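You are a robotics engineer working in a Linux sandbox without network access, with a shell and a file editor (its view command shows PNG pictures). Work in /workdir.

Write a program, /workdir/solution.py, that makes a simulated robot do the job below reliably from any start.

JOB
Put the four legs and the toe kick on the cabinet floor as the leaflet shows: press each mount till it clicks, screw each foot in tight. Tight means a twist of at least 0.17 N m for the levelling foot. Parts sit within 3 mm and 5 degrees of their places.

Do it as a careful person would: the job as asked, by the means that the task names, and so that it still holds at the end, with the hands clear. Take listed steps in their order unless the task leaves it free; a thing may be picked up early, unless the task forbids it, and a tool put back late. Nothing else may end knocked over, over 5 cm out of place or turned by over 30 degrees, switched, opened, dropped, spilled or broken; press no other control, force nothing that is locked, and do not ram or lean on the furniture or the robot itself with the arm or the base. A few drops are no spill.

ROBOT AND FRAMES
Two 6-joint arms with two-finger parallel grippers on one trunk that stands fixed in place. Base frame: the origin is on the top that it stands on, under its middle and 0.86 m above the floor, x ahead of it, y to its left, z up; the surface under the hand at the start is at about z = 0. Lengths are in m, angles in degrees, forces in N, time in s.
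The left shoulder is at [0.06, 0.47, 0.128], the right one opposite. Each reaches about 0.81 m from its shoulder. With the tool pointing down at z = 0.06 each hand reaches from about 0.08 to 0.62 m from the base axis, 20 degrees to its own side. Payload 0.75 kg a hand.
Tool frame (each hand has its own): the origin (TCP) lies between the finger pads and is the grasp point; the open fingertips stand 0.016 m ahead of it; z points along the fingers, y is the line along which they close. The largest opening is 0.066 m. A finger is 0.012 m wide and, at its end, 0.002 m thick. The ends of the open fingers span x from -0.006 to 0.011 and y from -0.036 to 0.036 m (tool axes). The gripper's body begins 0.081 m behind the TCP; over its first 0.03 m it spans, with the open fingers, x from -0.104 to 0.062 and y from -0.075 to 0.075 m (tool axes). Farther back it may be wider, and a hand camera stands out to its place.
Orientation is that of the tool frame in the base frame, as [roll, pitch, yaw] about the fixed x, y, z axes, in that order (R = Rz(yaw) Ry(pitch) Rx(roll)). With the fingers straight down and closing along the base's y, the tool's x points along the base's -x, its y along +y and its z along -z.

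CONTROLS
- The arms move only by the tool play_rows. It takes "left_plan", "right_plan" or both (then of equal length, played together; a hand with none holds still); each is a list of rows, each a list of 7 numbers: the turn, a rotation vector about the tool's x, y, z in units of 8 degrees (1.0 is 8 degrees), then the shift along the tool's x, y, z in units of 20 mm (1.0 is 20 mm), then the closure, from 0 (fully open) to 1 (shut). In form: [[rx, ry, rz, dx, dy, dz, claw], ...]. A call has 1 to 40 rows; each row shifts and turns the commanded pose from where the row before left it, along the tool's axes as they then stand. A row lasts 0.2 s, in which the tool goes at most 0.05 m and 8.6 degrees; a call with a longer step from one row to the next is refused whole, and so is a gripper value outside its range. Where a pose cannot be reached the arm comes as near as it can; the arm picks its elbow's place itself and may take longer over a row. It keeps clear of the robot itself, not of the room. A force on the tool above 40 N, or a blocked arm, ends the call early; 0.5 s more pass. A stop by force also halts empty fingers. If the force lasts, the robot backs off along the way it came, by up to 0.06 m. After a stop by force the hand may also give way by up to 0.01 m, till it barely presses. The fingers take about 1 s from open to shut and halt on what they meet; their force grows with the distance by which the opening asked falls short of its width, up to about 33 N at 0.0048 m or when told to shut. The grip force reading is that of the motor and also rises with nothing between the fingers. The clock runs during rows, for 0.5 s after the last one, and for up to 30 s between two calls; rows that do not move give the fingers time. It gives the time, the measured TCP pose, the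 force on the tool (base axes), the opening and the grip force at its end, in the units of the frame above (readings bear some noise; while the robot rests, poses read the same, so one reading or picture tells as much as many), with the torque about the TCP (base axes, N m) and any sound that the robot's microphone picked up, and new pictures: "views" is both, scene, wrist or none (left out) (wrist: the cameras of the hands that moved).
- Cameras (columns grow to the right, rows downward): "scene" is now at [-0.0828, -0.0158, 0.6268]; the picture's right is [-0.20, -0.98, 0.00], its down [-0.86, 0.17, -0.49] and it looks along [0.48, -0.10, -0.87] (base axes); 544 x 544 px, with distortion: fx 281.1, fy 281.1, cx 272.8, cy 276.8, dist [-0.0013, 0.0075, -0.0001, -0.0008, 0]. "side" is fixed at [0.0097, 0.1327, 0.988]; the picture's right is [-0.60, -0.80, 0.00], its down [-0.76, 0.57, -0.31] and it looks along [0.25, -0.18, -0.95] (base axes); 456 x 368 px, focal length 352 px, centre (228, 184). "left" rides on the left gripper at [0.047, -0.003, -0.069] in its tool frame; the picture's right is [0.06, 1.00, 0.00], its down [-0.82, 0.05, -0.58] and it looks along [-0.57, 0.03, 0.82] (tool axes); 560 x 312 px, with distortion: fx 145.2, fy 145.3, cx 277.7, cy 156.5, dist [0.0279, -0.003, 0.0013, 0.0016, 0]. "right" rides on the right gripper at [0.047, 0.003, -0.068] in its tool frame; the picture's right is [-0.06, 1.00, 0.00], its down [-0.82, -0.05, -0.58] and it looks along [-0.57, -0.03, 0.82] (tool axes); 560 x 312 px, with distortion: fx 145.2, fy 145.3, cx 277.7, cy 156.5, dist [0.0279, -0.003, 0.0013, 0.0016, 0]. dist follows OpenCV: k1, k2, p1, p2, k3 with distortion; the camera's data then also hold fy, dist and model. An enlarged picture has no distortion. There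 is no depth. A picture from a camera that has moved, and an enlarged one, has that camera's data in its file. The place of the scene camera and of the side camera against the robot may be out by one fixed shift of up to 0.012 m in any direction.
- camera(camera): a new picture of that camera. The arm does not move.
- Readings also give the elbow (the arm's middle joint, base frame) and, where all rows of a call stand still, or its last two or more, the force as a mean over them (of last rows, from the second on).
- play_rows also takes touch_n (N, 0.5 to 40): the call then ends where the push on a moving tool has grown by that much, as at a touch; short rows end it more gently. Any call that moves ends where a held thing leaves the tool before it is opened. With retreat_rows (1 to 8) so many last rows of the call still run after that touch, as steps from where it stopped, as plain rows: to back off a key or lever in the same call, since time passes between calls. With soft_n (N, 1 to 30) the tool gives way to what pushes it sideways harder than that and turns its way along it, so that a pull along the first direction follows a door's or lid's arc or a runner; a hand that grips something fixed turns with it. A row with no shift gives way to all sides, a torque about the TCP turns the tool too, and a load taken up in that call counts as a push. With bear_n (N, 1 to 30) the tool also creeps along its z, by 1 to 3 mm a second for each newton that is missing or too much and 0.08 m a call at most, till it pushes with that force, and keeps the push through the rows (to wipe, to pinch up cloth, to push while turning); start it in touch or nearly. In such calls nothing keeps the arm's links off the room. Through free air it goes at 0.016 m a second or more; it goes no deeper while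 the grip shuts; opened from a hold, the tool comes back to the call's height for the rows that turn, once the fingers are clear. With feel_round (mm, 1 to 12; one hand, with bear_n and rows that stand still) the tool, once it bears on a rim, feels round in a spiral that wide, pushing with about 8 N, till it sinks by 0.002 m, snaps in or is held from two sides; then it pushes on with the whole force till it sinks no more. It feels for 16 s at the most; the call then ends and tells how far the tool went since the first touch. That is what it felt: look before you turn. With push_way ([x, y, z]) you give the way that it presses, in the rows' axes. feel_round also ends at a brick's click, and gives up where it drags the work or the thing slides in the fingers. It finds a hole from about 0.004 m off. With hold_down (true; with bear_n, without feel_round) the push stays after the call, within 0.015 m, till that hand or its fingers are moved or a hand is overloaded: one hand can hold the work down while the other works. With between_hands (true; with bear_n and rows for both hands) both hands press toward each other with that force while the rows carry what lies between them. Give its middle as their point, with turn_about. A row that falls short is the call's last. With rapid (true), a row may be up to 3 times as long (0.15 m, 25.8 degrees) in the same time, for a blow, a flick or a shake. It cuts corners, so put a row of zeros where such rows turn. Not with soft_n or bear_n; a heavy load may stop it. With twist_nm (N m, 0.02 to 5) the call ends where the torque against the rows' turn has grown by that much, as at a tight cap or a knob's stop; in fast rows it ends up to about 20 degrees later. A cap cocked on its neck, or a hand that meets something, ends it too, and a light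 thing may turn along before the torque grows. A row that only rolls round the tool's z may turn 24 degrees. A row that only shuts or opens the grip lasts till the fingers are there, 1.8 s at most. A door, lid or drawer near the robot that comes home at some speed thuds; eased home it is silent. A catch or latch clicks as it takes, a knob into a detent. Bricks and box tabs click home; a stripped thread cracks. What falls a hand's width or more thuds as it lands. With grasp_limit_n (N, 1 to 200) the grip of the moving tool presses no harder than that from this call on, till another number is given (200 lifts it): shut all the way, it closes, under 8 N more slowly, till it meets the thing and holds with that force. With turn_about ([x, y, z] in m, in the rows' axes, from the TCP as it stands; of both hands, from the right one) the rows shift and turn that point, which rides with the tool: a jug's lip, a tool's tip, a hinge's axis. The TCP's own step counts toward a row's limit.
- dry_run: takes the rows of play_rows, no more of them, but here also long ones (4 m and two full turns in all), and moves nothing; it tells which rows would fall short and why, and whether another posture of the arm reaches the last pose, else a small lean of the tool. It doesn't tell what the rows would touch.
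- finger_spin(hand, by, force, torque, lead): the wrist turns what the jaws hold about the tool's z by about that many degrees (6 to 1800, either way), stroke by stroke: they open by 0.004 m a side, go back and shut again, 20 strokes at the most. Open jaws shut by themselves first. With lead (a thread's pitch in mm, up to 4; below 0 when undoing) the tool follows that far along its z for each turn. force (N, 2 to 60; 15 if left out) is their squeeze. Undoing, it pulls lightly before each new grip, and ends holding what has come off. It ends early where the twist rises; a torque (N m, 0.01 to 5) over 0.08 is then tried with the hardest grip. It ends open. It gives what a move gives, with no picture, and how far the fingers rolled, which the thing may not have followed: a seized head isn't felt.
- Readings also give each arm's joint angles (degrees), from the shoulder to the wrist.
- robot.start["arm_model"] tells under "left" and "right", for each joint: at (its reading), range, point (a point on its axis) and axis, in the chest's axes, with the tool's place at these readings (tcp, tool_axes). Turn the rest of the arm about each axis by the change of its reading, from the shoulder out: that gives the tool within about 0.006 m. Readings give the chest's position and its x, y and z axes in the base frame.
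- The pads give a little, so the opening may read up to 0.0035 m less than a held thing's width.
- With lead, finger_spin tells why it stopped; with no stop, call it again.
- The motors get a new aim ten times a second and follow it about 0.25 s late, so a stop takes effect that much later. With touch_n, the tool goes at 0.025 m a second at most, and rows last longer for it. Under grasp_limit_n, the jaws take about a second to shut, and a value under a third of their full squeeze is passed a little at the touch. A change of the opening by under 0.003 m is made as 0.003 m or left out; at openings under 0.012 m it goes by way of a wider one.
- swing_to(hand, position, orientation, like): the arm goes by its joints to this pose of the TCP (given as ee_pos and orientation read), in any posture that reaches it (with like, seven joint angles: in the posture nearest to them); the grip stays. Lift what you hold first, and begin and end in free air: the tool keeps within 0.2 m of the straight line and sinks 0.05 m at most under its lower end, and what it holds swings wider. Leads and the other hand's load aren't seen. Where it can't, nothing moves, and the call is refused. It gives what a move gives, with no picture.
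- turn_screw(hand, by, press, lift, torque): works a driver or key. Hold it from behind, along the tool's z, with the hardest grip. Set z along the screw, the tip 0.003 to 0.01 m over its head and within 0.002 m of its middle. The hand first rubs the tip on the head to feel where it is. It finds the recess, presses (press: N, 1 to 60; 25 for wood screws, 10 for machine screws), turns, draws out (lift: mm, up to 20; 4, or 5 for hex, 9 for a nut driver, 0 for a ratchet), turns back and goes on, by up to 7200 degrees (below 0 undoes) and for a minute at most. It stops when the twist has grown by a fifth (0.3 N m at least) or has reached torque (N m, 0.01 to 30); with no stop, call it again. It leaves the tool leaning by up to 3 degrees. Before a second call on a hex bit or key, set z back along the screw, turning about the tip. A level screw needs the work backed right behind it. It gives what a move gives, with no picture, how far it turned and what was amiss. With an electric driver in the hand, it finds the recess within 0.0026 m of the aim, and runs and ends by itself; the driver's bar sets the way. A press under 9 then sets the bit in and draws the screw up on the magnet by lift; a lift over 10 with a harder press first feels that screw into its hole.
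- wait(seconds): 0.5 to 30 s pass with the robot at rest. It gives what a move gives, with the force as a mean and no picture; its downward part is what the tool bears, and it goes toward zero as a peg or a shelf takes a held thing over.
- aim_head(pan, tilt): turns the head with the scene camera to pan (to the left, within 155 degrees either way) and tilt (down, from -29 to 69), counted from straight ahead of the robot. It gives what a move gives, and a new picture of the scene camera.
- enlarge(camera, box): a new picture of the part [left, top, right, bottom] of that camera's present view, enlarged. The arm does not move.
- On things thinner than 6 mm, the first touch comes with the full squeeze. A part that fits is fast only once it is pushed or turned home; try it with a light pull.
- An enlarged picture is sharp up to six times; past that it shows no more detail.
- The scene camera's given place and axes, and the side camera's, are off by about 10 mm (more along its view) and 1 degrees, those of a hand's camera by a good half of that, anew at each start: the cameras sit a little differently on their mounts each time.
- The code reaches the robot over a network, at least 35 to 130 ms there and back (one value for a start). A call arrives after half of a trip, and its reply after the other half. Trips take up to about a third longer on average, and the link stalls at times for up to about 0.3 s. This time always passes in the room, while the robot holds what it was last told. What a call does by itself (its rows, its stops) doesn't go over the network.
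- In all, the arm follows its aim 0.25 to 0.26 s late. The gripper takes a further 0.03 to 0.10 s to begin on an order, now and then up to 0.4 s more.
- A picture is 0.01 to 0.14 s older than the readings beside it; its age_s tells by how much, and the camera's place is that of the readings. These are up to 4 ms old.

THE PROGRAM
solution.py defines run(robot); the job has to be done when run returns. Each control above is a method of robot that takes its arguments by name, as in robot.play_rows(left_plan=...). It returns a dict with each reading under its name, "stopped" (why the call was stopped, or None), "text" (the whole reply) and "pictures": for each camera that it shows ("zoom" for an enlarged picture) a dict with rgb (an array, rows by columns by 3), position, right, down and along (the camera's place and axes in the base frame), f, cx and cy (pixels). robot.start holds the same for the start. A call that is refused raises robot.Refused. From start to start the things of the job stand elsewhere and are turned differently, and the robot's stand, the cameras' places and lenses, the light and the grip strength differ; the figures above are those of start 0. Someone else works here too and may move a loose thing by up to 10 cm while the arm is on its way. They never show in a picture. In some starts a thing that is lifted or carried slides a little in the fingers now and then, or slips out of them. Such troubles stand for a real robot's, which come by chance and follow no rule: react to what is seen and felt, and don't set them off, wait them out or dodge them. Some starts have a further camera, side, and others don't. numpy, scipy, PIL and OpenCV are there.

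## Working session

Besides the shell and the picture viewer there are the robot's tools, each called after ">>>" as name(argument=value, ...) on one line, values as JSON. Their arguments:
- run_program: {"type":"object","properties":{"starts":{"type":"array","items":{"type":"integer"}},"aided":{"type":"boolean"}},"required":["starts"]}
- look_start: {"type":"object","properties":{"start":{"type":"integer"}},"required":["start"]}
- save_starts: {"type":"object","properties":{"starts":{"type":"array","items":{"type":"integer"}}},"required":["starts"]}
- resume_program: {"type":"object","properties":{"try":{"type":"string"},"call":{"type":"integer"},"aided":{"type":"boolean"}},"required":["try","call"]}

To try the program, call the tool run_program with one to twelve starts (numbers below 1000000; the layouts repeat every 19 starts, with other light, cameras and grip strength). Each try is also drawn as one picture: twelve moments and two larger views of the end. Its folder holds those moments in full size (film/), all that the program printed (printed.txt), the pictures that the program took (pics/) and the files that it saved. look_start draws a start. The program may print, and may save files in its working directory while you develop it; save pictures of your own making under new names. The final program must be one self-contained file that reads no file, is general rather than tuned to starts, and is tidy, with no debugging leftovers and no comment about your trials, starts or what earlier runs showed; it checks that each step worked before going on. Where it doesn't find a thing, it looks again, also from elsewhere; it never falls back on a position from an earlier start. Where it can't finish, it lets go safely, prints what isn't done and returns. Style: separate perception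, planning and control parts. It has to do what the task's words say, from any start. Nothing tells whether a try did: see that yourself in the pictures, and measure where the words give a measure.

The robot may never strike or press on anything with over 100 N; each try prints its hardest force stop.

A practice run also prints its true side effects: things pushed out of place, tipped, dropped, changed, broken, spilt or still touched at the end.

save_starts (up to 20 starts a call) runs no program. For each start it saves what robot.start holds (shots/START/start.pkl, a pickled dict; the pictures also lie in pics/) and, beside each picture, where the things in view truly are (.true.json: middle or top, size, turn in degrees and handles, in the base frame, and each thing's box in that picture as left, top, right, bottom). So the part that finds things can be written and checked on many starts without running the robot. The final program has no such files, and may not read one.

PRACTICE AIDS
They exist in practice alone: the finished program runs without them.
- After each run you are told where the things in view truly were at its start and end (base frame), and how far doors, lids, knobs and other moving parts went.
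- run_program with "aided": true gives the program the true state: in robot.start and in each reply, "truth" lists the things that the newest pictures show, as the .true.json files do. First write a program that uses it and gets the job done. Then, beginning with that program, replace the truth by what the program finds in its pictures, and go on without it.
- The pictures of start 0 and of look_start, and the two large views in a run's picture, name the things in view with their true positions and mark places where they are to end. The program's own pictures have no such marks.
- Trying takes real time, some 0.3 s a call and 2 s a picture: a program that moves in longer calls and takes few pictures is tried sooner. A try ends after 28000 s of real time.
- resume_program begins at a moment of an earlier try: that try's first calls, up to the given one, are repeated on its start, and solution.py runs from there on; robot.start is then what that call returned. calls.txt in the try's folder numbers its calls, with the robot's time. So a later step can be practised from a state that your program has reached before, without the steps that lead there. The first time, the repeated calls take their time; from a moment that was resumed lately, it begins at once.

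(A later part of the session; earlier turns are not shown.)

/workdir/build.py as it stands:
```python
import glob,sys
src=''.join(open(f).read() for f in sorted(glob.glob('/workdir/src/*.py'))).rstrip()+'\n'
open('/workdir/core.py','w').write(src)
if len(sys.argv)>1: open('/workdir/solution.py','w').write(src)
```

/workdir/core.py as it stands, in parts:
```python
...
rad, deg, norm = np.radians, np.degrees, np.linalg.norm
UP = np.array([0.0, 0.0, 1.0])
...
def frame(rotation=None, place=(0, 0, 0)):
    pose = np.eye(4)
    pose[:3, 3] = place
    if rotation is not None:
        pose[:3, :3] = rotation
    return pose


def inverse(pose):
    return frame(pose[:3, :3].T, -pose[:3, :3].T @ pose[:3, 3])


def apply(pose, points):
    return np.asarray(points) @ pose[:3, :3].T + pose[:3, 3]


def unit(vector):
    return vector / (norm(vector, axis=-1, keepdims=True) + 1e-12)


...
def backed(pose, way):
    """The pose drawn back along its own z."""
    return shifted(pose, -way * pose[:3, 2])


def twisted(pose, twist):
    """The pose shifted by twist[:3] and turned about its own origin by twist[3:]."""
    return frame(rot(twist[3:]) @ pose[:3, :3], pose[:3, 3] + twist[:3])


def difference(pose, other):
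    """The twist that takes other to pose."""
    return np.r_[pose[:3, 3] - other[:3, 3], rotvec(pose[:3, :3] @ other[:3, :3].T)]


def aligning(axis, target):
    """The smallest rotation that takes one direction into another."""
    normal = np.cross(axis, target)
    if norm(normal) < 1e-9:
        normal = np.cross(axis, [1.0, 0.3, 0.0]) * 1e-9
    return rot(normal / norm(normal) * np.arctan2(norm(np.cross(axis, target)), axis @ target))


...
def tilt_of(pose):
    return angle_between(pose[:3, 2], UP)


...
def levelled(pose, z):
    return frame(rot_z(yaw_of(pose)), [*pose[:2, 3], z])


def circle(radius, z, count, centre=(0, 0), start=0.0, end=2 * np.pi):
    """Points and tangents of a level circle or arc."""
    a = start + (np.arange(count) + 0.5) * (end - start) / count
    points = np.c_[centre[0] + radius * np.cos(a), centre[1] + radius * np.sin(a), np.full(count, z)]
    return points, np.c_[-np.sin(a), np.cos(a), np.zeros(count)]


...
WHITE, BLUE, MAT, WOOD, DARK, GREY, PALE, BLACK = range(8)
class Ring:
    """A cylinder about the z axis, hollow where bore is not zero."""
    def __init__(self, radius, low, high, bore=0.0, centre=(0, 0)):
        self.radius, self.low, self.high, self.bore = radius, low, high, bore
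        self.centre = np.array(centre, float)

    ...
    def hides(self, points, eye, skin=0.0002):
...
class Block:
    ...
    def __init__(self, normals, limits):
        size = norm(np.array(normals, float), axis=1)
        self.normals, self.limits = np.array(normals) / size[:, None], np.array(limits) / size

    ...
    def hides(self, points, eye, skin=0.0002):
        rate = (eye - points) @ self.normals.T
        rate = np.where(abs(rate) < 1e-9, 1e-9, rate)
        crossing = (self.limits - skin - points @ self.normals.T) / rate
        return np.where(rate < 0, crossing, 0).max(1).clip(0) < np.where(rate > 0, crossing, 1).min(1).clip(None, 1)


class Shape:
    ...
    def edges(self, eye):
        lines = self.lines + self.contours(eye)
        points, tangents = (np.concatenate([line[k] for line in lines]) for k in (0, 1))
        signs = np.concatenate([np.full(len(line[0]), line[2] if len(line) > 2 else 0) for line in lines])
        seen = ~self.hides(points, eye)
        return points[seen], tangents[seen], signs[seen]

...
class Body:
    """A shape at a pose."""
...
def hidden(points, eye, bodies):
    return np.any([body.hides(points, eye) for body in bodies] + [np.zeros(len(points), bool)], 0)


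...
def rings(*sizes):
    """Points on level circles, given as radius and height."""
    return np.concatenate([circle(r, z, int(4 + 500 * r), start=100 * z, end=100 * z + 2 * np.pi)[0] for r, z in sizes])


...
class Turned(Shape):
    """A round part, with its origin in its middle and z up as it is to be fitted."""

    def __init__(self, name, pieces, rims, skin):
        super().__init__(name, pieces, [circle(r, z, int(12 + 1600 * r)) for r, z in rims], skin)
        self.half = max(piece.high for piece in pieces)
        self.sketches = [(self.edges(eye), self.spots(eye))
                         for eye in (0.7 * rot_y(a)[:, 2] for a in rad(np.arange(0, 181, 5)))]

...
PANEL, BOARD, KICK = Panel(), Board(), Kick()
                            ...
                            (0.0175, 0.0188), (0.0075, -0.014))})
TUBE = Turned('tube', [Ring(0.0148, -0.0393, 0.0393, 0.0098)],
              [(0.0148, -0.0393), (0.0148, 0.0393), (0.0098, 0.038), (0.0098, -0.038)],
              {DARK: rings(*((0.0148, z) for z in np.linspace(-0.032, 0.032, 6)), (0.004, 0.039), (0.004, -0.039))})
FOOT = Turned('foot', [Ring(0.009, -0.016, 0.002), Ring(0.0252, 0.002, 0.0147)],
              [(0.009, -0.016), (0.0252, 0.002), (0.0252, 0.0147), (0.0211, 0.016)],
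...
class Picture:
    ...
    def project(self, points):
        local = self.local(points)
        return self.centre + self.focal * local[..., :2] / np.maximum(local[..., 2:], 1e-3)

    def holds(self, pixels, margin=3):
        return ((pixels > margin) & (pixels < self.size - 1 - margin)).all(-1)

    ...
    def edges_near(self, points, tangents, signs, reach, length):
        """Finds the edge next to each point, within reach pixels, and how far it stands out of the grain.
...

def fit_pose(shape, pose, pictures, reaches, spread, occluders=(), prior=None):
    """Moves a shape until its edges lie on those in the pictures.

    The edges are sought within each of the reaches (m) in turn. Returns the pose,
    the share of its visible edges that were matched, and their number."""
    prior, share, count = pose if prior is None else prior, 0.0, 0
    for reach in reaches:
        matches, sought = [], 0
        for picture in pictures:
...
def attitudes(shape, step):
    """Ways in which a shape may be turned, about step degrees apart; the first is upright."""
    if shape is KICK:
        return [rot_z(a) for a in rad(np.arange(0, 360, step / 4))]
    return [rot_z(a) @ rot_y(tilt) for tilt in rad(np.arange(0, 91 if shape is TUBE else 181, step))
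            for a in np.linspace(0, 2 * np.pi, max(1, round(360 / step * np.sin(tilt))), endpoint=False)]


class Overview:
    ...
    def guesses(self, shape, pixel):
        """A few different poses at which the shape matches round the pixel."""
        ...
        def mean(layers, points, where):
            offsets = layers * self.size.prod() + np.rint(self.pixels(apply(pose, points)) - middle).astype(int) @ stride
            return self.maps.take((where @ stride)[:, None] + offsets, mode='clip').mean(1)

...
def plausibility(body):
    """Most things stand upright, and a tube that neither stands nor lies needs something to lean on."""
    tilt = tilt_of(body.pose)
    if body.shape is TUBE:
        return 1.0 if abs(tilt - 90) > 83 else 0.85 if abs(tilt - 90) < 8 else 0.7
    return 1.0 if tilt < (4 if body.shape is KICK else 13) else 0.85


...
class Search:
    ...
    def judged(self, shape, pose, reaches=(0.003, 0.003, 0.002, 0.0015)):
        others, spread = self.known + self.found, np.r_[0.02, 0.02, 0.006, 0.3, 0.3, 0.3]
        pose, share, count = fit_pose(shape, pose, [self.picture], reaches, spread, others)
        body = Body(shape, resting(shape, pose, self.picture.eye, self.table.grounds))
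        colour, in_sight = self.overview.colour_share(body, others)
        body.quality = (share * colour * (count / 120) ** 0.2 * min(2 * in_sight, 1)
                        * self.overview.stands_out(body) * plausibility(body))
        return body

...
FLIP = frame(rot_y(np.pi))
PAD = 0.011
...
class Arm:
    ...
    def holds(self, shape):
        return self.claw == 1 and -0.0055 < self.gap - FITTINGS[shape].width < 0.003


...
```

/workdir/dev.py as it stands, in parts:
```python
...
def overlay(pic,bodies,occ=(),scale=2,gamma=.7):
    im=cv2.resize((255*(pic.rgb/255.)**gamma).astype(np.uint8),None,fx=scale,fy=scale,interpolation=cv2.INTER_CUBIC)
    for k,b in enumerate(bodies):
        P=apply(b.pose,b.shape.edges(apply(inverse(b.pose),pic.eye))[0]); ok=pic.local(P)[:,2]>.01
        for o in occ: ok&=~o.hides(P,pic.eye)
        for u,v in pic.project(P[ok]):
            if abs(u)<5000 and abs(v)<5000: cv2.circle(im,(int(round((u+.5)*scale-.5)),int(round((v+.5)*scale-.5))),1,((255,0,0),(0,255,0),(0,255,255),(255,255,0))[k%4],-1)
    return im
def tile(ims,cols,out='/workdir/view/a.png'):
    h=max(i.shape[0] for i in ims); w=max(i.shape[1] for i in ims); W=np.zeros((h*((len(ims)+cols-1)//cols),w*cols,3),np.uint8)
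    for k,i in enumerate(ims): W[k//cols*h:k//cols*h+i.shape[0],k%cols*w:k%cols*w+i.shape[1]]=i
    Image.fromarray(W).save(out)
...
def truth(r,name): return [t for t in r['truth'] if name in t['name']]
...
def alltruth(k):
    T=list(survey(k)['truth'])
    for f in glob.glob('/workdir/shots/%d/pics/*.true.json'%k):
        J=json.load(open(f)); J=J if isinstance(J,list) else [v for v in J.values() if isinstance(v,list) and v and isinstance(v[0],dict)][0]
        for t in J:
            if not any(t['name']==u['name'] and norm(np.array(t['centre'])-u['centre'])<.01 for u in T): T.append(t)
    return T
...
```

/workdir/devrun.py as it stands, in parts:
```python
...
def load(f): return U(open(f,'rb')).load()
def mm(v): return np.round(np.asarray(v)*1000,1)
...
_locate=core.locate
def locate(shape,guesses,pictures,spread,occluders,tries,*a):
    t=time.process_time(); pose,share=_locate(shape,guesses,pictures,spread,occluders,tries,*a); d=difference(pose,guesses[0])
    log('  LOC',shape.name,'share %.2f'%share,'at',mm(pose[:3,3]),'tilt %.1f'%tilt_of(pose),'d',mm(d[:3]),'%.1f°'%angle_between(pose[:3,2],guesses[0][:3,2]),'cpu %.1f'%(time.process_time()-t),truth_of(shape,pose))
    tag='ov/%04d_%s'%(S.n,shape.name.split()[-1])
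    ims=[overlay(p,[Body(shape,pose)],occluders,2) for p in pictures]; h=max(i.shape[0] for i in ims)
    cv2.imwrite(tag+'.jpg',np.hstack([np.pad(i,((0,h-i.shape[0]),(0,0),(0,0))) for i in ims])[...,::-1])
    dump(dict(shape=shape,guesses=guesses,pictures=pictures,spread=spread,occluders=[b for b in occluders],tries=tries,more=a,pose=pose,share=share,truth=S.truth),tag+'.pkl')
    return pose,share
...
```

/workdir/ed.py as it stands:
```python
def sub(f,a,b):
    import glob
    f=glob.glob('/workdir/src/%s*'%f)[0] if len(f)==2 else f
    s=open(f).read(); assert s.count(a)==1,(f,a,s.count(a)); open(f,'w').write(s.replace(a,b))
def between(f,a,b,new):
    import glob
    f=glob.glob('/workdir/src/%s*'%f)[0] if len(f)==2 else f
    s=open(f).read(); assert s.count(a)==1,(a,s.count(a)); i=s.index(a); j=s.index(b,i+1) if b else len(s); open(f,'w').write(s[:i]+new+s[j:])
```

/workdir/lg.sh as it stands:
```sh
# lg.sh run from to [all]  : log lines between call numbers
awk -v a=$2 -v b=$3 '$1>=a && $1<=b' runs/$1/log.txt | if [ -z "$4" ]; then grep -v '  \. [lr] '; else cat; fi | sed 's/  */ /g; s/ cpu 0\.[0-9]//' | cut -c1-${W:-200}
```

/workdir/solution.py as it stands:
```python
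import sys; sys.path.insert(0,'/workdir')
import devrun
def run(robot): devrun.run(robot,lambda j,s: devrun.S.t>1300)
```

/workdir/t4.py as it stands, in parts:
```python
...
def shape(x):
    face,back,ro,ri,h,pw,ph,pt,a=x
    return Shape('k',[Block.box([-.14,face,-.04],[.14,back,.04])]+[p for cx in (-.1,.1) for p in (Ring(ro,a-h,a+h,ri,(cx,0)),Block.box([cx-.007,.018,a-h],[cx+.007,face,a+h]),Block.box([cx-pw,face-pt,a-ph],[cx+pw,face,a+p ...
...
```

View /workdir/view/a.png

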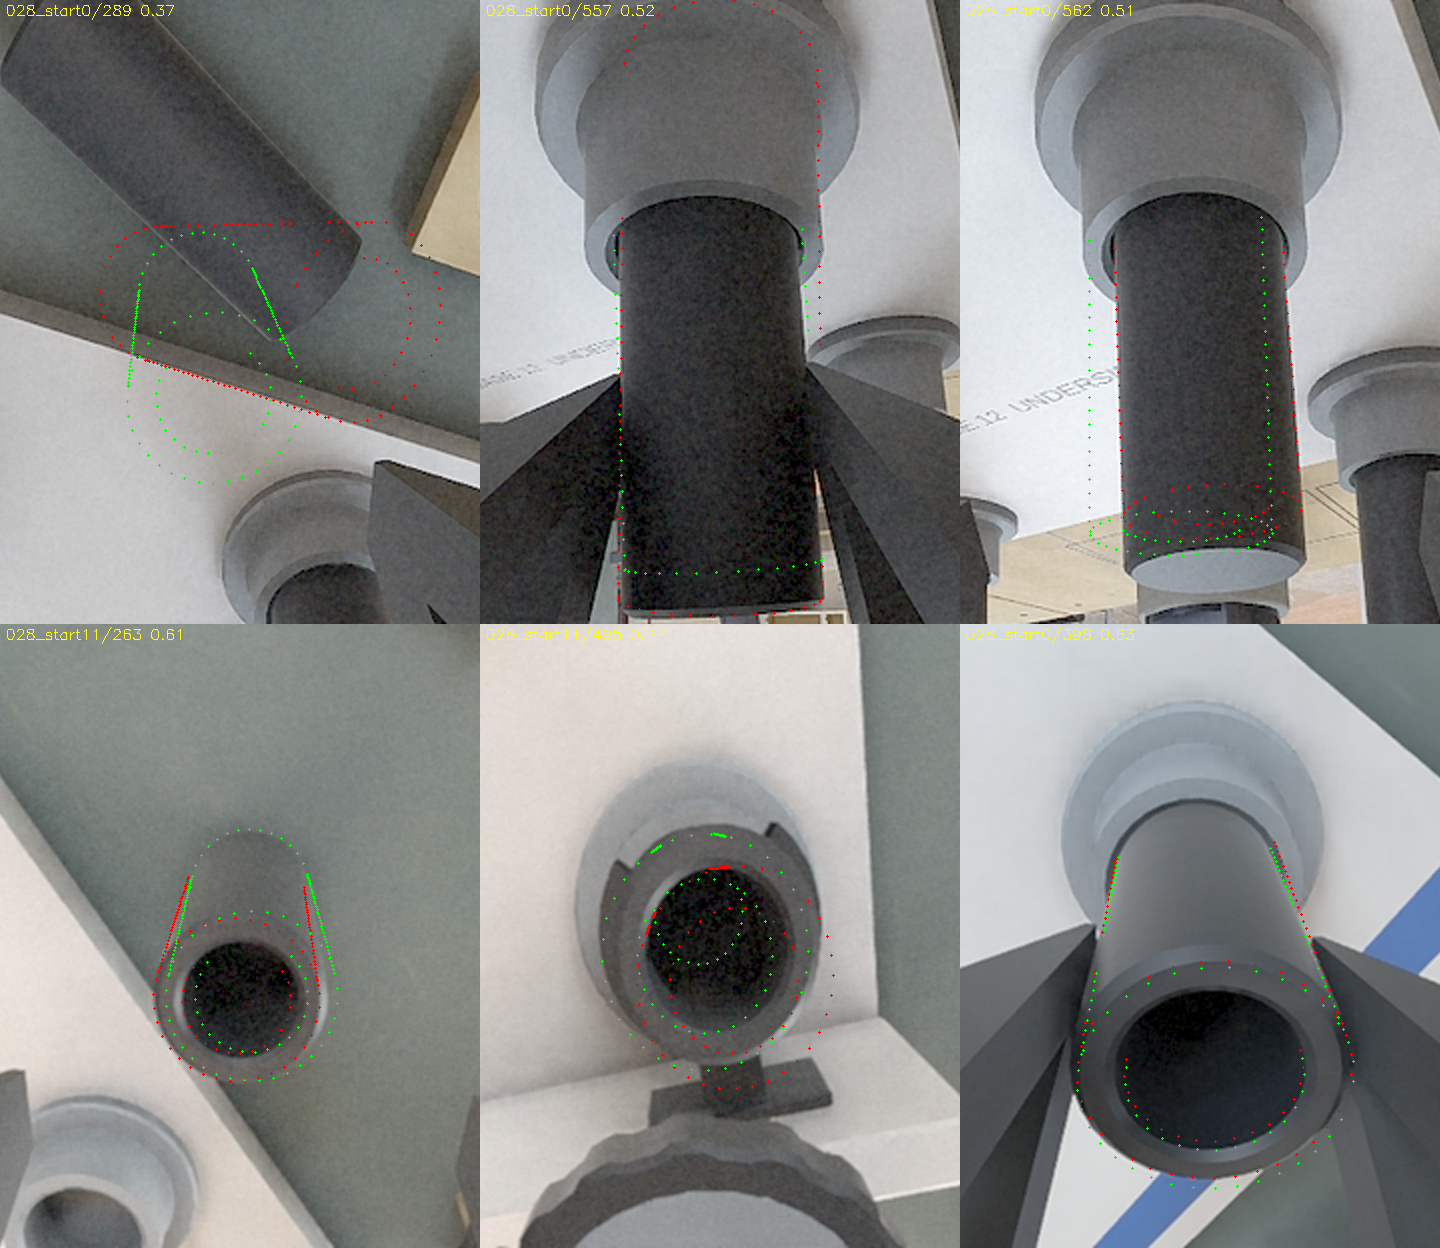

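```bash
cd /workdir; export OMP_NUM_THREADS=1; python - <<'E'
from dev import *
for k in range(19):
    print(k,[(t['tilt']) for t in alltruth(k) if 'tube' in t['name']], end=' | ')
print(set(t['name'] for t in alltruth(0)))
print([t for t in alltruth(0) if 'tube' in t['name']][0])
E
ls runs/028_start0/ov | awk -F_ '$1>560' | grep jpg | tr '\n' ' ' | cut -c1-900; ls runs/028_start0
```

```text
0 [0, 0, 0, 0] | 1 [0, 0, 0, 0] | 2 [0, 0, 0, 0] | 3 [0, 0, 0, 0] | 4 [0, 0, 0, 0] | 5 [0, 0, 0, 0] | 6 [0, 0, 0, 0] | 7 [0, 0, 0, 0] | 8 [0, 0, 0, 0] | 9 [0, 0, 41, 0] | 10 [0, 0, 0, 0] | 11 [0, 0, 0, 0] | 12 [0, 0, 0, 0] | 13 [0, 0, 0, 90] | 14 [0, 0, 0, 0] | 15 [0, 0, 0, 0] | 16 [0, 0, 0, 0] | 17 [0, 0, 0, 0] | 18 [0, 0, 0, 0] | {'plinth legs leaflet', 'leg tube', 'plinth legs kit board', 'cup hinge', 'bored cabinet door', 'levelling foot', 'cabinet floor panel', 'toe kick', 'leg mount'}
{'name': 'leg tube', 'centre': [0.36, 0.101, 0.054], 'size': [0.03, 0.03, 0.08], 'yaw': 120.0, 'tilt': 0, 'foot_top_z': [0.014, 0.094]}
0561_panel.jpg 0562_tube.jpg 0572_survey.jpg 0574_kick.jpg 0583_kick.jpg 0585_kick.jpg 0586_panel.jpg 0587_tube.jpg 0588_tube.jpg 0604_kick.jpg 0607_kick.jpg 0608_panel.jpg 0609_tube.jpg 0610_tube.jpg 0627_kick.jpg 0630_kick.jpg 0631_panel.jpg 0632_tube.jpg 0633_tube.jpg 0649_kick.jpg 0660_survey.jpg 0662_kick.jpg 0663_panel.jpg 0664_tube.jpg 0665_tube.jpg 0683_kick.jpg 0686_kick.jpg 0687_panel.jpg 0699_survey.jpg 0701_kick.jpg 0702_panel.jpg 0703_tube.jpg 0704_tube.jpg 0708_kick.jpg 0711_kick.jpg 0712_panel.jpg 0724_survey.jpg 0726_kick.jpg 0727_panel.jpg 0728_tube.jpg 0729_tube.jpg 0733_kick.jpg 0736_kick.jpg 0737_panel.jpg 0738_tube.jpg 0739_tube.jpg 0748_kick.jpg 0751_kick.jpg 0752_panel.jpg 0753_tube.jpg 0754_tube.jpg 0758_kick.jpg 0769_survey.jpg 0771_kick.jpg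 0772_panel.jpg 0773_tube.jpg 0774_tube.jpg 0778_kick.jpg 0781_kick.jpg 0782_panel.jpg 0783_tube.jpg 0784_tube.jpg 0788_kick
calls.txt
ck
core_used.py
film
film.png
log.txt
ov
pics
printed.txt
solution.py
```

```bash
cd /workdir; export OMP_NUM_THREADS=1; python - <<'E'
from devrun import *
from dev import tile
ims=[]
D=load('runs/028_start0/ov/0572_survey.pkl'); p=D['picture']
for t in D['truth']:
    if 'tube' in t['name']:
        u,v=p.project(np.array(t['centre'])+[-.002,-.004,.02]).astype(int); im=cv2.resize((255*(p.rgb[v-60:v+60,u-60:u+60]/255)**.5).astype(np.uint8),None,fx=3,fy=3,interpolation=cv2.INTER_CUBIC); cv2.putText(im,str(t['tilt']),(5,15),0,.5,(255,255,0)); ims.append(im)
for f in ('0520_tube','0527_tube','0529_tube','0587_tube'):
    p=load('runs/028_start0/ov/%s.pkl'%f)['pictures'][0]; ims.append(cv2.resize((255*(p.rgb[:,124:436]/255)**.5).astype(np.uint8),(360,360)))
tile(ims,4)
E
ls start0/pics; ls pics view | head -30
```

```text
000_left.json
000_left.png
000_right.json
000_right.png
000_scene.json
000_scene.png
000_side.json
000_side.png
pics:

view:
a.png
all0.png
all1.png
b.png
m0.png
m9.png
```

View /workdir/view/a.png

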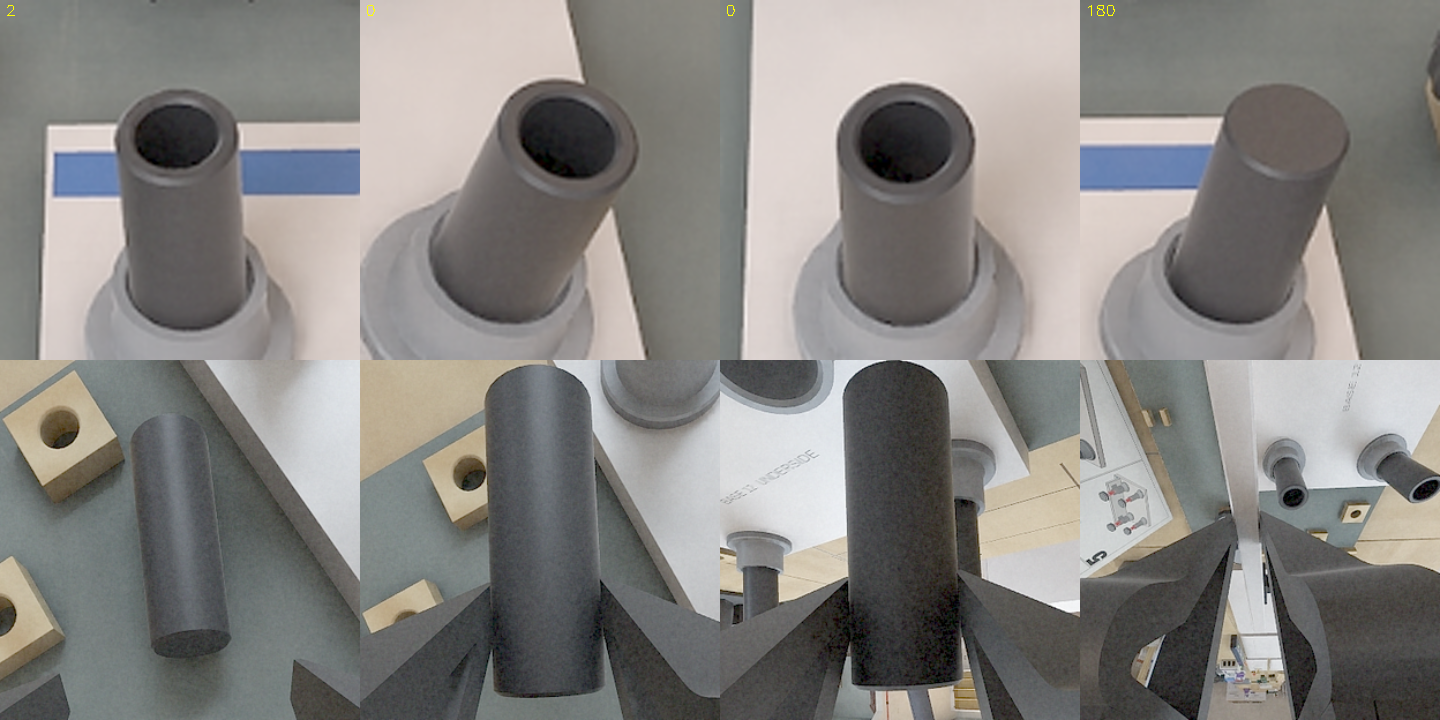

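```bash
cd /workdir; W=190 sh lg.sh 028_start0 216 245 | grep -v "LOC panel"; echo ...; W=190 sh lg.sh 028_start0 280 312; python - <<'E'
from devrun import *
last=None
for f in sorted(glob.glob('runs/028_start0/ov/*.pkl')):
    n=int(f.split('/')[-1][:4])
    if n>320: break
    T=load(f)['truth']; s=[(mm(t['centre']).astype(int).tolist(),t['tilt']) for t in T if 'tube' in t['name'] and t['centre'][1]<-.15]
    if s and s!=last: print(n,s); last=s
E
```

```text
 216 265.1 SEARCH panel [288.5 -93.3 32. ]/179°/-90 TRUE [291. -89. 23.] tilt 0 yaw -90.0 err [-2.5 -4.3 0. ]
 216 265.1 toe kick@[445. -94. 54.]/1° q 1.05 TRUE [462. -90. 54.] tilt 0 yaw -90.0 err [-2.7 -3.7 0.2]
 216 265.1 tube@[ 278. -289. 54.]/0° q 0.79 TRUE [ 280. -284. 54.] tilt 0 yaw -117.0 err [-1.5 -4.6 -0.1]
 216 265.1 tube@[357. 96. 54.]/0° q 0.79 TRUE [360. 101. 54.] tilt 0 yaw 120.0 err [-3. -5. -0.]
 216 265.1 foot@[418. 103. 31.]/1° q 0.79 TRUE [419. 107. 32.] tilt 0 yaw -90.0 err [-1.5 -4.1 -1.4]
 216 265.1 foot@[406. 183. 31.]/0° q 0.77 TRUE [409. 187. 30.] tilt 0 yaw 35.0 err [-3.4 -4.4 0.6]
 216 265.1 tube@[ 339. -287. 54.]/0° q 0.73 TRUE [ 341. -283. 54.] tilt 0 yaw -33.0 err [-1.7 -4.4 -0. ]
 216 265.1 tube@[255. 112. 54.]/0° q 0.72 TRUE [258. 117. 54.] tilt 0 yaw -136.0 err [-2.9 -5.3 -0.1]
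 216 265.1 foot@[ 419. -292. 31.]/0° q 0.65 TRUE [ 419. -287. 32.] tilt 0 yaw -90.0 err [ 0.3 -5.1 -1.4]
 216 265.1 foot@[ 473. -353. 31.]/0° q 0.64 TRUE [ 473. -348. 32.] tilt 0 yaw -90.0 err [ 0.4 -4.9 -1.4]
 216 265.1 == STEP tube home 4 placed 4
 216 265.1 pick [tube@[ 278. -289. 54.]/0° tube@[357. 96. 54.]/0° tube@[ 339. -287. 54.]/0° tube@[255. 112. 54.]/0°] [tube0 tube1 tube2 tube3] 
 216 265.1 plan pick Move(0.5 right [ 339.3 -287.9 86. ]/0°/-150 52 [tube@[ 339. -287. 54.]/0° tube@[ 0. 0. 32.]/179°])
 216 265.1 plan hover [ 339.4 -289. 166. ]/0°/-150
 218 271.2 LOC tube share 0.71 at [ 335.4 -288. 55.9] tilt 16.4 d [-3.9 -0.6 1.9] 15.8° TRUE [ 341. -283. 54.] tilt 0 yaw -33.0 err [-5.6 -5. 1.9]
 218 271.2 plan pick Move(0.4 right [ 330.5 -295.6 86.6]/16°/-166 52 [tube@[ 335. -288. 56.]/16° tube@[ 0. 0. 32.]/179°])
 218 271.2 close_in right [ 330.5 -295.6 86.6]/16°/-166 
 219 273.5 approach [ 330.5 -295.6 86.6]/16°/-166 [-0.005, -0.008, 0.034] 3 0.001 
 223 277.8 grip 0 
 224 279.2 grip 0.0516 
 225 280.6 !! TROUBLE the fingers missed the tube
 225 280.6 back_off 
 225 280.6 relax 
 226 281.5 withdraw right [-0.008, -0.012, 0.048] 
 227 283.3 take_stock tube 
 237 287.3 SEARCH cpu 1.9 panel [288.5 -93.3 32. ]/179°/-90 TRUE [291. -89. 23.] tilt 0 yaw -90.0 err [-2.5 -4.3 0. ]
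 237 287.3 toe kick@[445. -94. 54.]/1° q 1.05 TRUE [462. -90. 54.] tilt 0 yaw -90.0 err [-2.6 -3.7 0.2]
 237 287.3 foot@[406. 183. 31.]/0° q 0.82 TRUE [409. 187. 30.] tilt 0 yaw 35.0 err [-3.4 -4.4 0.6]
 237 287.3 tube@[357. 96. 54.]/0° q 0.78 TRUE [360. 101. 54.] tilt 0 yaw 120.0 err [-3. -5. -0.]
 237 287.3 foot@[418. 103. 31.]/0° q 0.81 TRUE [419. 107. 32.] tilt 0 yaw -90.0 err [-1.4 -4.1 -1.4]
 237 287.3 tube@[255. 112. 54.]/0° q 0.72 TRUE [258. 117. 54.] tilt 0 yaw -136.0 err [-2.9 -5.3 -0.1]
 237 287.3 tube@[ 278. -289. 54.]/0° q 0.71 TRUE [ 279. -285. 54.] tilt 0 yaw -117.0 err [-0.9 -4.2 -0.1]
 237 287.3 foot@[ 419. -292. 31.]/0° q 0.66 TRUE [ 419. -287. 32.] tilt 0 yaw -90.0 err [ 0.2 -5.1 -1.4]
 237 287.3 foot@[ 473. -353. 31.]/0° q 0.63 TRUE [ 473. -348. 32.] tilt 0 yaw -90.0 err [ 0.4 -4.9 -1.4]
 237 287.3 tube@[ 273. -251. 54.]/2° q 0.54 TRUE [ 288. -254. 38.] tilt 76 yaw -134.0 err [-14.6 3.2 16.4]
 237 287.3 == STEP tube home 4 placed 4
 237 287.3 pick [tube@[357. 96. 54.]/0° tube@[255. 112. 54.]/0° tube@[ 278. -289. 54.]/0° tube@[ 273. -251. 54.]/2°] [tube0 tube1 tube2 tube3] 
 237 287.3 plan pick Move(0.6 right [ 277.8 -289. 85.9]/0°/-86 52 [tube@[ 278. -289. 54.]/0° tube@[ 0. 0. 32.]/179°]) cpu 1.0
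 237 287.3 plan hover [ 277.1 -288.5 165.9]/0°/-86
 239 297.2 LOC tube share 0.84 at [ 278.2 -289.4 55.4] tilt 1.0 d [ 0.1 -0.2 1.4] 1.2° TRUE [ 279. -285. 54.] tilt 0 yaw -117.0 err [-0.8 -4.4 1.4]
 239 297.2 plan pick Move(0.2 right [ 278. -289.9 87.4]/0°/-86 52 [tube@[ 278. -289. 55.]/0° tube@[ 0. 0. 32.]/179°])
 239 297.2 close_in right [ 278. -289.9 87.4]/0°/-86 
 240 299.0 approach [ 278. -289.9 87.4]/0°/-86 [-0.0, -0.001, 0.035] 3 0.001 
...
 280 340.9 relax 
 282 341.9 LOC tube share 0.82 at [ 208.6 -194.5 78. ] tilt 0.4 d [ 0.1 -0.4 1.5] 0.5° TRUE [ 211. -188. 78.] tilt 0 yaw -90.0 err [-2.4 -6.5 0. ]
 282 341.9 let_go right 0.0516 
 282 341.9 relax 
 283 343.0 grip 0.0516 
 284 344.5 withdraw right [0.001, -0.001, 0.055] 
 285 346.5 check_seat right tube2 
 286 346.5 LOC panel share 0.98 at [288.5 -94.4 32.1] tilt 0.2 d [ 0.3 -0.4 0.1] 0.2° TRUE [291. -89. 23.] tilt 0 yaw -90.0 err [-2.5 -5.5 0.1]
 287 346.5 LOC tube share 0.83 at [ 208.7 -194.5 78.3] tilt 0.4 d [-0.1 0.5 0.7] 0.2° TRUE [ 211. -188. 78.] tilt 0 yaw -90.0 err [-2.3 -6.5 0.3]
 287 346.5 == STEP tube home 5 placed 5
 287 346.5 pick [tube@[357. 96. 54.]/0° tube@[255. 112. 54.]/0° tube@[ 273. -251. 54.]/2°] [tube0 tube1 tube3] 
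 287 346.5 plan pick Move(0.2 right [ 272.1 -251.3 86.3]/2°/-70 52 [tube@[ 273. -251. 54.]/2° tube@[ 0. 0. 32.]/179°])
 287 346.5 plan hover [ 269.1 -252.7 166.3]/2°/-70
 289 349.0 LOC tube share 0.60 at [ 260.9 -249.9 57.5] tilt 3.5 d [-12.4 0.9 3.1] 1.6° TRUE [ 276. -271. 29.] tilt 90 yaw -114.0 err [-15.1 21.1 28.5]
 289 349.0 LOC tube share 0.62 at [ 260.8 -249.8 58.1] tilt 3.7 d [-0.1 0. 0.7] 0.2° cpu 1.0 TRUE [ 276. -271. 29.] tilt 90 yaw -114.0 err [-15.2 21.2 29.1]
 289 349.0 plan pick Move(0.2 right [ 259.4 -251.3 90.1]/3°/-70 52 [tube@[ 261. -250. 58.]/3° tube@[ 0. 0. 32.]/179°])
 289 349.0 close_in right [ 259.4 -251.3 90.1]/3°/-70 
 290 351.9 approach [ 259.4 -251.3 90.1]/3°/-70 [-0.002, -0.002, 0.035] 3 0.001 
 295 357.1 grip 0 
 296 358.5 grip 0.0516 
 297 360.6 !! TROUBLE the fingers missed the tube
 297 360.6 back_off 
 297 360.6 relax 
 298 361.6 withdraw right [-0.002, -0.002, 0.05] 
 299 363.6 take_stock tube 
 309 369.4 SEARCH cpu 1.5 panel [288.6 -93.3 32. ]/179°/-89 TRUE [291. -89. 23.] tilt 0 yaw -90.0 err [-2.4 -4.3 0. ]
 309 369.4 toe kick@[445. -94. 54.]/1° q 1.05 TRUE [463. -90. 54.] tilt 0 yaw -90.0 err [-3.6 -3.7 0.2]
 309 369.4 tube@[357. 96. 54.]/0° q 0.82 TRUE [360. 101. 54.] tilt 0 yaw 120.0 err [-3. -5. -0.]
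 309 369.4 foot@[418. 103. 31.]/0° q 0.80 TRUE [419. 107. 32.] tilt 0 yaw -90.0 err [-1.4 -4.1 -1.4]
 309 369.4 foot@[406. 183. 31.]/1° q 0.76 TRUE [409. 187. 30.] tilt 0 yaw 35.0 err [-3.4 -4.4 0.6]
 309 369.4 tube@[255. 112. 54.]/0° q 0.72 TRUE [258. 117. 54.] tilt 0 yaw -136.0 err [-2.9 -5.3 -0.1]
 309 369.4 foot@[ 419. -292. 31.]/0° q 0.68 TRUE [ 419. -287. 32.] tilt 0 yaw -90.0 err [ 0.3 -5.1 -1.4]
 309 369.4 foot@[ 473. -353. 31.]/0° q 0.64 TRUE [ 473. -348. 32.] tilt 0 yaw -90.0 err [ 0.4 -4.9 -1.4]
 309 369.4 tube@[ 274. -274. 30.]/89° q 0.49 TRUE [ 276. -271. 29.] tilt 90 yaw -114.0 err [-2.4 -2.6 0.8]
 309 369.4 == STEP tube home 5 placed 5
 309 369.4 pick [tube@[357. 96. 54.]/0° tube@[255. 112. 54.]/0° tube@[ 274. -274. 30.]/89°] [tube0 tube1 tube3] 
 309 369.4 plan pick Move(0.7 left [254.7 111.7 85.9]/0°/124 52 [tube@[255. 112. 54.]/0° tube@[ 0. 0. 32.]/179°])
 309 369.4 plan hover [253.9 111.8 165.9]/0°/124
 311 377.9 LOC tube share 0.86 at [255. 112.7 53.8] tilt 0.2 d [-0.1 1.1 -0.1] 0.6° TRUE [258. 117. 54.] tilt 0 yaw -136.0 err [-3. -4.3 -0.2]
 311 377.9 plan pick Move(0.2 left [254.9 112.6 85.8]/0°/124 52 [tube@[255. 113. 54.]/0° tube@[ 0. 0. 32.]/179°])
 311 377.9 close_in left [254.9 112.6 85.8]/0°/124 
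 312 379.6 approach [254.9 112.6 85.8]/0°/124 [-0.0, -0.0, 0.035] 3 0.001 
11 [([280, -284, 54], 0), ([341, -283, 54], 0)]
237 [([279, -285, 54], 0), ([288, -254, 38], 76)]
249 [([279, -285, 113], 0), ([276, -271, 29], 90)]
251 [([195, -158, 115], 1), ([276, -271, 29], 90)]
282 [([211, -188, 78], 0), ([276, -271, 29], 90)]
```

```bash
cd /workdir; export OMP_NUM_THREADS=1; cp -r src src_028; python - <<'E'
from ed import *
between('40','def fit_pose(',None,'''Guess = namedtuple('Guess', 'pose spread')
Fit = namedtuple('Fit', 'pose share count')


def guess(pose, shifts, turns, pivot=None):
    """A pose that may be off by shifts along, and turns (degrees) about, the axes of a pivot."""
    pivot = frame(None, pose[:3, 3]) if pivot is None else pivot
    axes, lever, turns = pivot[:3, :3], pose[:3, 3] - pivot[:3, 3], rad(turns)
    return Guess(pose, np.block([[axes * shifts, np.cross(axes.T, lever).T * turns], [np.zeros((3, 3)), axes * turns]]))


def find_edges(shape, pose, picture, reach, occluders):
    """Pairs the edge points of a shape that are in sight with edges of the picture, within a reach in metres."""
    points, tangents, signs = shape.edges(apply(inverse(pose), picture.eye))
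    world = apply(pose, points)
    seen = picture.holds(picture.project(world)) & (picture.local(world)[:, 2] > 0.02)
    seen[seen] = ~hidden(world[seen], picture.eye, occluders)
    if seen.sum() < 3:
        return None
    world, tangents = world[seen], tangents[seen] @ pose[:3, :3].T
    scale = picture.focal / np.median(picture.local(world)[:, 2])
    pixels, across, strength = picture.edges_near(
        world, tangents, signs[seen], int(np.clip(reach * scale, 2, 60)), np.clip(0.0012 * scale, 1.5, 4))
    breadth = norm(np.cross(tangents, unit(world - picture.eye)), axis=1)
    return picture, points[seen], pixels, across, breadth, np.clip((strength - 1.6) / 3, 0, 1), max(0.25 * reach * scale, 0.35)


def fit_pose(shape, prior, pictures, reaches, occluders=(), start=None):
    """Moves a shape from a guess until its edges lie on those in the pictures, sought within each reach in turn."""
    pose, firmness = prior.pose if start is None else start, np.linalg.inv(prior.spread @ prior.spread.T)
    for reach in reaches:
        matches = list(filter(None, (find_edges(shape, pose, picture, reach, occluders) for picture in pictures)))
        if not matches:
            return Fit(prior.pose, 0.0, 0)
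        for _ in range(4):
            normal, pull = firmness, -firmness @ difference(pose, prior.pose)
            count = sought = 0
            for picture, points, pixels, across, breadth, weight, sigma in matches:
                world = apply(pose, points)
                local = picture.local(world)
                miss = ((picture.project(world) - pixels) * across).sum(1) / sigma
                gradient = np.c_[across, -(across * local[:, :2]).sum(1) / local[:, 2]]
                gradient = gradient @ picture.pose[:3, :3].T * picture.focal / (local[:, 2:] * sigma)
                jacobian = np.c_[gradient, np.cross(world - pose[:3, 3], gradient)]
                trust = TRUST * breadth * weight / (1 + (miss / 1.5) ** 2) ** 2
                normal = normal + jacobian.T @ (jacobian * trust[:, None])
                pull = pull - jacobian.T @ (trust * miss)
                count, sought = count + breadth @ ((abs(miss) < 2.5) & (weight > 0.3)), sought + breadth.sum()
            pose = twisted(pose, np.linalg.solve(normal, pull))
    return Fit(pose, count / sought, count)


def locate(shape, guesses, pictures, occluders, tries, reaches=(0.005, 0.003, 0.0015, 0.0008)):
    """The best of several fits that begin scattered round the guesses."""
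    occluders = [body for body in occluders if any(
        body.hides(apply(guesses[0].pose, shape.points), picture.eye).any() for picture in pictures)]
    scatter = np.random.default_rng(0).normal(size=(tries, 6))
    scatter[0] = 0
    best, best_merit = Fit(guesses[0].pose, 0.0, 0), 0
    for k, draw in enumerate(scatter):
        for prior in guesses:
            fit = fit_pose(shape, prior, pictures, reaches, occluders, twisted(prior.pose, prior.spread @ draw))
            surprise = norm(np.linalg.solve(prior.spread, difference(fit.pose, prior.pose)))
            merit = fit.share * fit.count ** 0.5 * np.exp(-0.004 * surprise ** 2)
            if merit > best_merit:
                best, best_merit = fit, merit
        if best.share > 0.92 - 0.015 * k:
            break
    return best


''')
sub('40','Guess = namedtuple','TRUST = 0.1\nGuess = namedtuple')
sub('20','''    def __init__(self, name, pieces, rims, skin):
        super().__init__(name, pieces, [circle(r, z, int(12 + 1600 * r)) for r, z in rims], skin)''','''    def __init__(self, name, pieces, rims, skin, marks=()):
        super().__init__(name, pieces, [circle(r, z, int(12 + 1600 * r)) for r, z in rims] + list(marks), skin)''')
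between('20',"TUBE = Turned(","FOOT = Turned","""TUBE = Turned('tube', [Ring(0.0148, -0.0393, 0.038), Ring(0.0148, 0.036, 0.0393, 0.0101)],
              [(0.0148, -0.0393), (0.0148, 0.0393)],
              {DARK: rings(*((0.0148, z) for z in np.linspace(-0.032, 0.032, 6)), (0.004, 0.039), (0.004, -0.039))},
              [(*circle(0.01, 0.039, 56), 1)])
""")
sub('50',"np.arange(0, 91 if shape is TUBE else 181, step)","np.arange(0, 181, step)")
sub('50','''        others, spread = self.known + self.found, np.r_[0.02, 0.02, 0.006, 0.3, 0.3, 0.3]
        pose, share, count = fit_pose(shape, pose, [self.picture], reaches, spread, others)''','''        others = self.known + self.found
        pose, share, count = fit_pose(shape, guess(pose, [0.02, 0.02, 0.006], 17), [self.picture], reaches, others)''')
sub('50',"return 1.0 if abs(tilt - 90) > 83 else","return 1.0 if tilt < 7 else")
E
cat > t13.py <<'E'
# refit saved locate calls (run 028 format) with the new priors, compare with truth.  usage: t13.py run[:maxcall] ...
from devrun import *
import core,sys
from dev import tile
rows=[]; ims=[]
def refit(D):
    sh=D['shape']; g=D['guesses'][0]; sp=D['spread']; occ=D['occluders']; R=(0.003, 0.0015, 0.0008, 0.0005)
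    if sh is PANEL: return 'panel',core.locate(sh,[guess(g,[.005,.005,.002],[.35,.35,1.2])],D['pictures'],occ,12,*D['more'])
    if sh is TUBE and tilt_of(g)>120: g=g@FLIP
    if abs(sp[0]-.006)<1e-6:
        if tilt_of(g)<6: G=guess(levelled(g,g[2,3]),[.005,.005,.0012],.6)
        else: G=guess(g,.006,9)
        return 'loose',core.locate(sh,[G],D['pictures'],occ,25)
    if abs(sp[0]-.003)<1e-6:
        T=[b for b in occ if b.shape.name=='fingers'][0].pose
        return 'hand',core.locate(sh,[guess(g,[.003,.0015,.003],[2,4,2],backed(T,-PAD))],D['pictures'],occ,20,R)
    if abs(sp[0]-.002)<1e-6:
        g=frame(aligning(g[:3,2],UP)@g[:3,:3],g[:3,3])
        return 'placed',core.locate(sh,[guess(g,[.0015,.0015,.003],1.5,frame(None,g[:3,3]-.7*sh.half*UP))],D['pictures'],occ,20,R)
    return None,None
for arg in sys.argv[1:]:
    run,_,mx=arg.partition(':'); R=[]
    for f in sorted(glob.glob('runs/%s/ov/*.pkl'%run)):
        n=int(f.split('/')[-1][:4])
        if 'survey' in f or n<55 or n>int(mx or 9999): continue
        D=load(f); sh=D['shape']
        if sh is KICK: continue
        t0=time.process_time(); kind,fit=refit(D); dt=time.process_time()-t0
        if kind is None: continue
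        pose,share,cnt=fit
        c=apply(pose,[0,0,-.009] if sh is PANEL else [0,0,0]); L=[t for t in D['truth'] if sh.name in t['name']]
        if not L: continue
        t=min(L,key=lambda t:norm(c-t['centre'])); ft=lambda a:min(a,180-a) if sh is TUBE else a
        R.append((n,sh.name+' '+kind,share,D['share'],c,np.array(t['centre']),ft(tilt_of(pose))-ft(t['tilt']),dt,(D,pose)))
    A=np.array([np.r_[r[5][:2],1] for r in R]); E=np.array([r[4][:2]-r[5][:2] for r in R]); w=np.ones(len(R))
    for _ in range(10):
        X=np.linalg.lstsq(A*w[:,None],E*w[:,None],rcond=None)[0]; res=E-A@X; w=1/(1+(norm(res,axis=1)/.002)**2)
    for r,e in zip(R,res):
        e=np.r_[e,r[4][2]-r[5][2]]*1000; bad=norm(e[:2])>3 or abs(e[2])>2.6 or abs(r[6])>3.5; rows.append((r[1],bad,r[2],norm(e[:2]),e[2],abs(r[6]),r[7]))
        if bad or r[2]<.62:
            print(run[4:],r[0],r[1],'sh %.2f (was %.2f)'%r[2:4],e,'dtilt %.1f'%r[6],'BAD'*int(bad))
            if r[2]>0 and r[8][0]['shape'] is not PANEL: ims.append(overlay(r[8][0]['pictures'][0],[Body(r[8][0]['shape'],r[8][1])],r[8][0]['occluders'],1.5,.55)[:,186:654])
for name in sorted(set(r[0] for r in rows)):
    G=np.array([r[2:] for r in rows if r[0]==name and not r[1] and r[2]>0])
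    if len(G): print(name,len(G),'share',np.percentile(G[:,0],[0,10,50,90])*100,'xy',np.percentile(G[:,1],[50,90]),'z',np.percentile(G[:,2],[10,50,90]),'tilt',np.percentile(G[:,3],[50,90]),'cpu %.2f'%G[:,4].mean())
if ims: tile(ims[:6],3)
E
python build.py; time python t13.py 028_start0:572 028_start11:562
```

```text
start0 520 tube loose sh 0.63 (was 0.80) [-1.4  0.2 -3.7] dtilt -2.1 BAD
start0 557 tube hand sh 0.53 (was 0.63) [ 3.8 -3.5 -4.6] dtilt 5.9 BAD
start0 562 tube placed sh 0.26 (was 0.49) [ 4.4 -1.7 -3.6] dtilt 1.1 BAD
start11 424 tube placed sh 0.00 (was 0.00) [-0.3 -0.3  1. ] dtilt 0.0 
start11 425 tube placed sh 0.00 (was 0.00) [-0.6 -0.3  0.1] dtilt 0.0 
start11 442 tube placed sh 0.00 (was 0.00) [ 0.5 -1.2  0.5] dtilt 0.0 
foot hand 5 share [74.1 75.  76.7 78.6] xy [0.5 0.7] z [0.1 0.5 0.9] tilt [0.4 0.5] cpu 0.17
foot loose 1 share [81.4 81.4 81.4 81.4] xy [0.6 0.6] z [0.1 0.1 0.1] tilt [0.2 0.2] cpu 0.16
foot placed 4 share [71.9 72.5 75.8 78.4] xy [0.5 1. ] z [0.2 0.4 0.5] tilt [0.2 0.7] cpu 0.19
mount hand 24 share [74.6 88.9 92.6 95.9] xy [0.6 1.1] z [-0.3  0.5  1.1] tilt [0.3 0.6] cpu 0.04
mount loose 8 share [74.2 77.2 90.2 96.8] xy [0.8 1.4] z [-0.5  0.1  0.7] tilt [0.2 2.6] cpu 0.10
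mount placed 16 share [80.9 84.8 91.7 98.2] xy [0.4 1.1] z [-0.7 -0.1  0.4] tilt [0.3 0.4] cpu 0.05
panel panel 45 share [ 79.1  85.2  97.5 100. ] xy [0.6 1.3] z [-0.2  0.4  1. ] tilt [0.1 0.1] cpu 0.07
tube hand 23 share [72.1 73.9 83.2 85.4] xy [0.6 1.2] z [-0.2  0.7  1.1] tilt [0.2 0.6] cpu 0.14
tube loose 7 share [81.2 81.6 90.2 94.8] xy [0.5 0.7] z [0.2 0.4 0.8] tilt [0.1 0.2] cpu 0.07
tube placed 16 share [76.4 85.  94.6 97.1] xy [0.8 1.4] z [0.2 0.9 1.3] tilt [0.6 1.6] cpu 0.05
real	0m16.050s
user	0m15.599s
sys	0m0.272s
```

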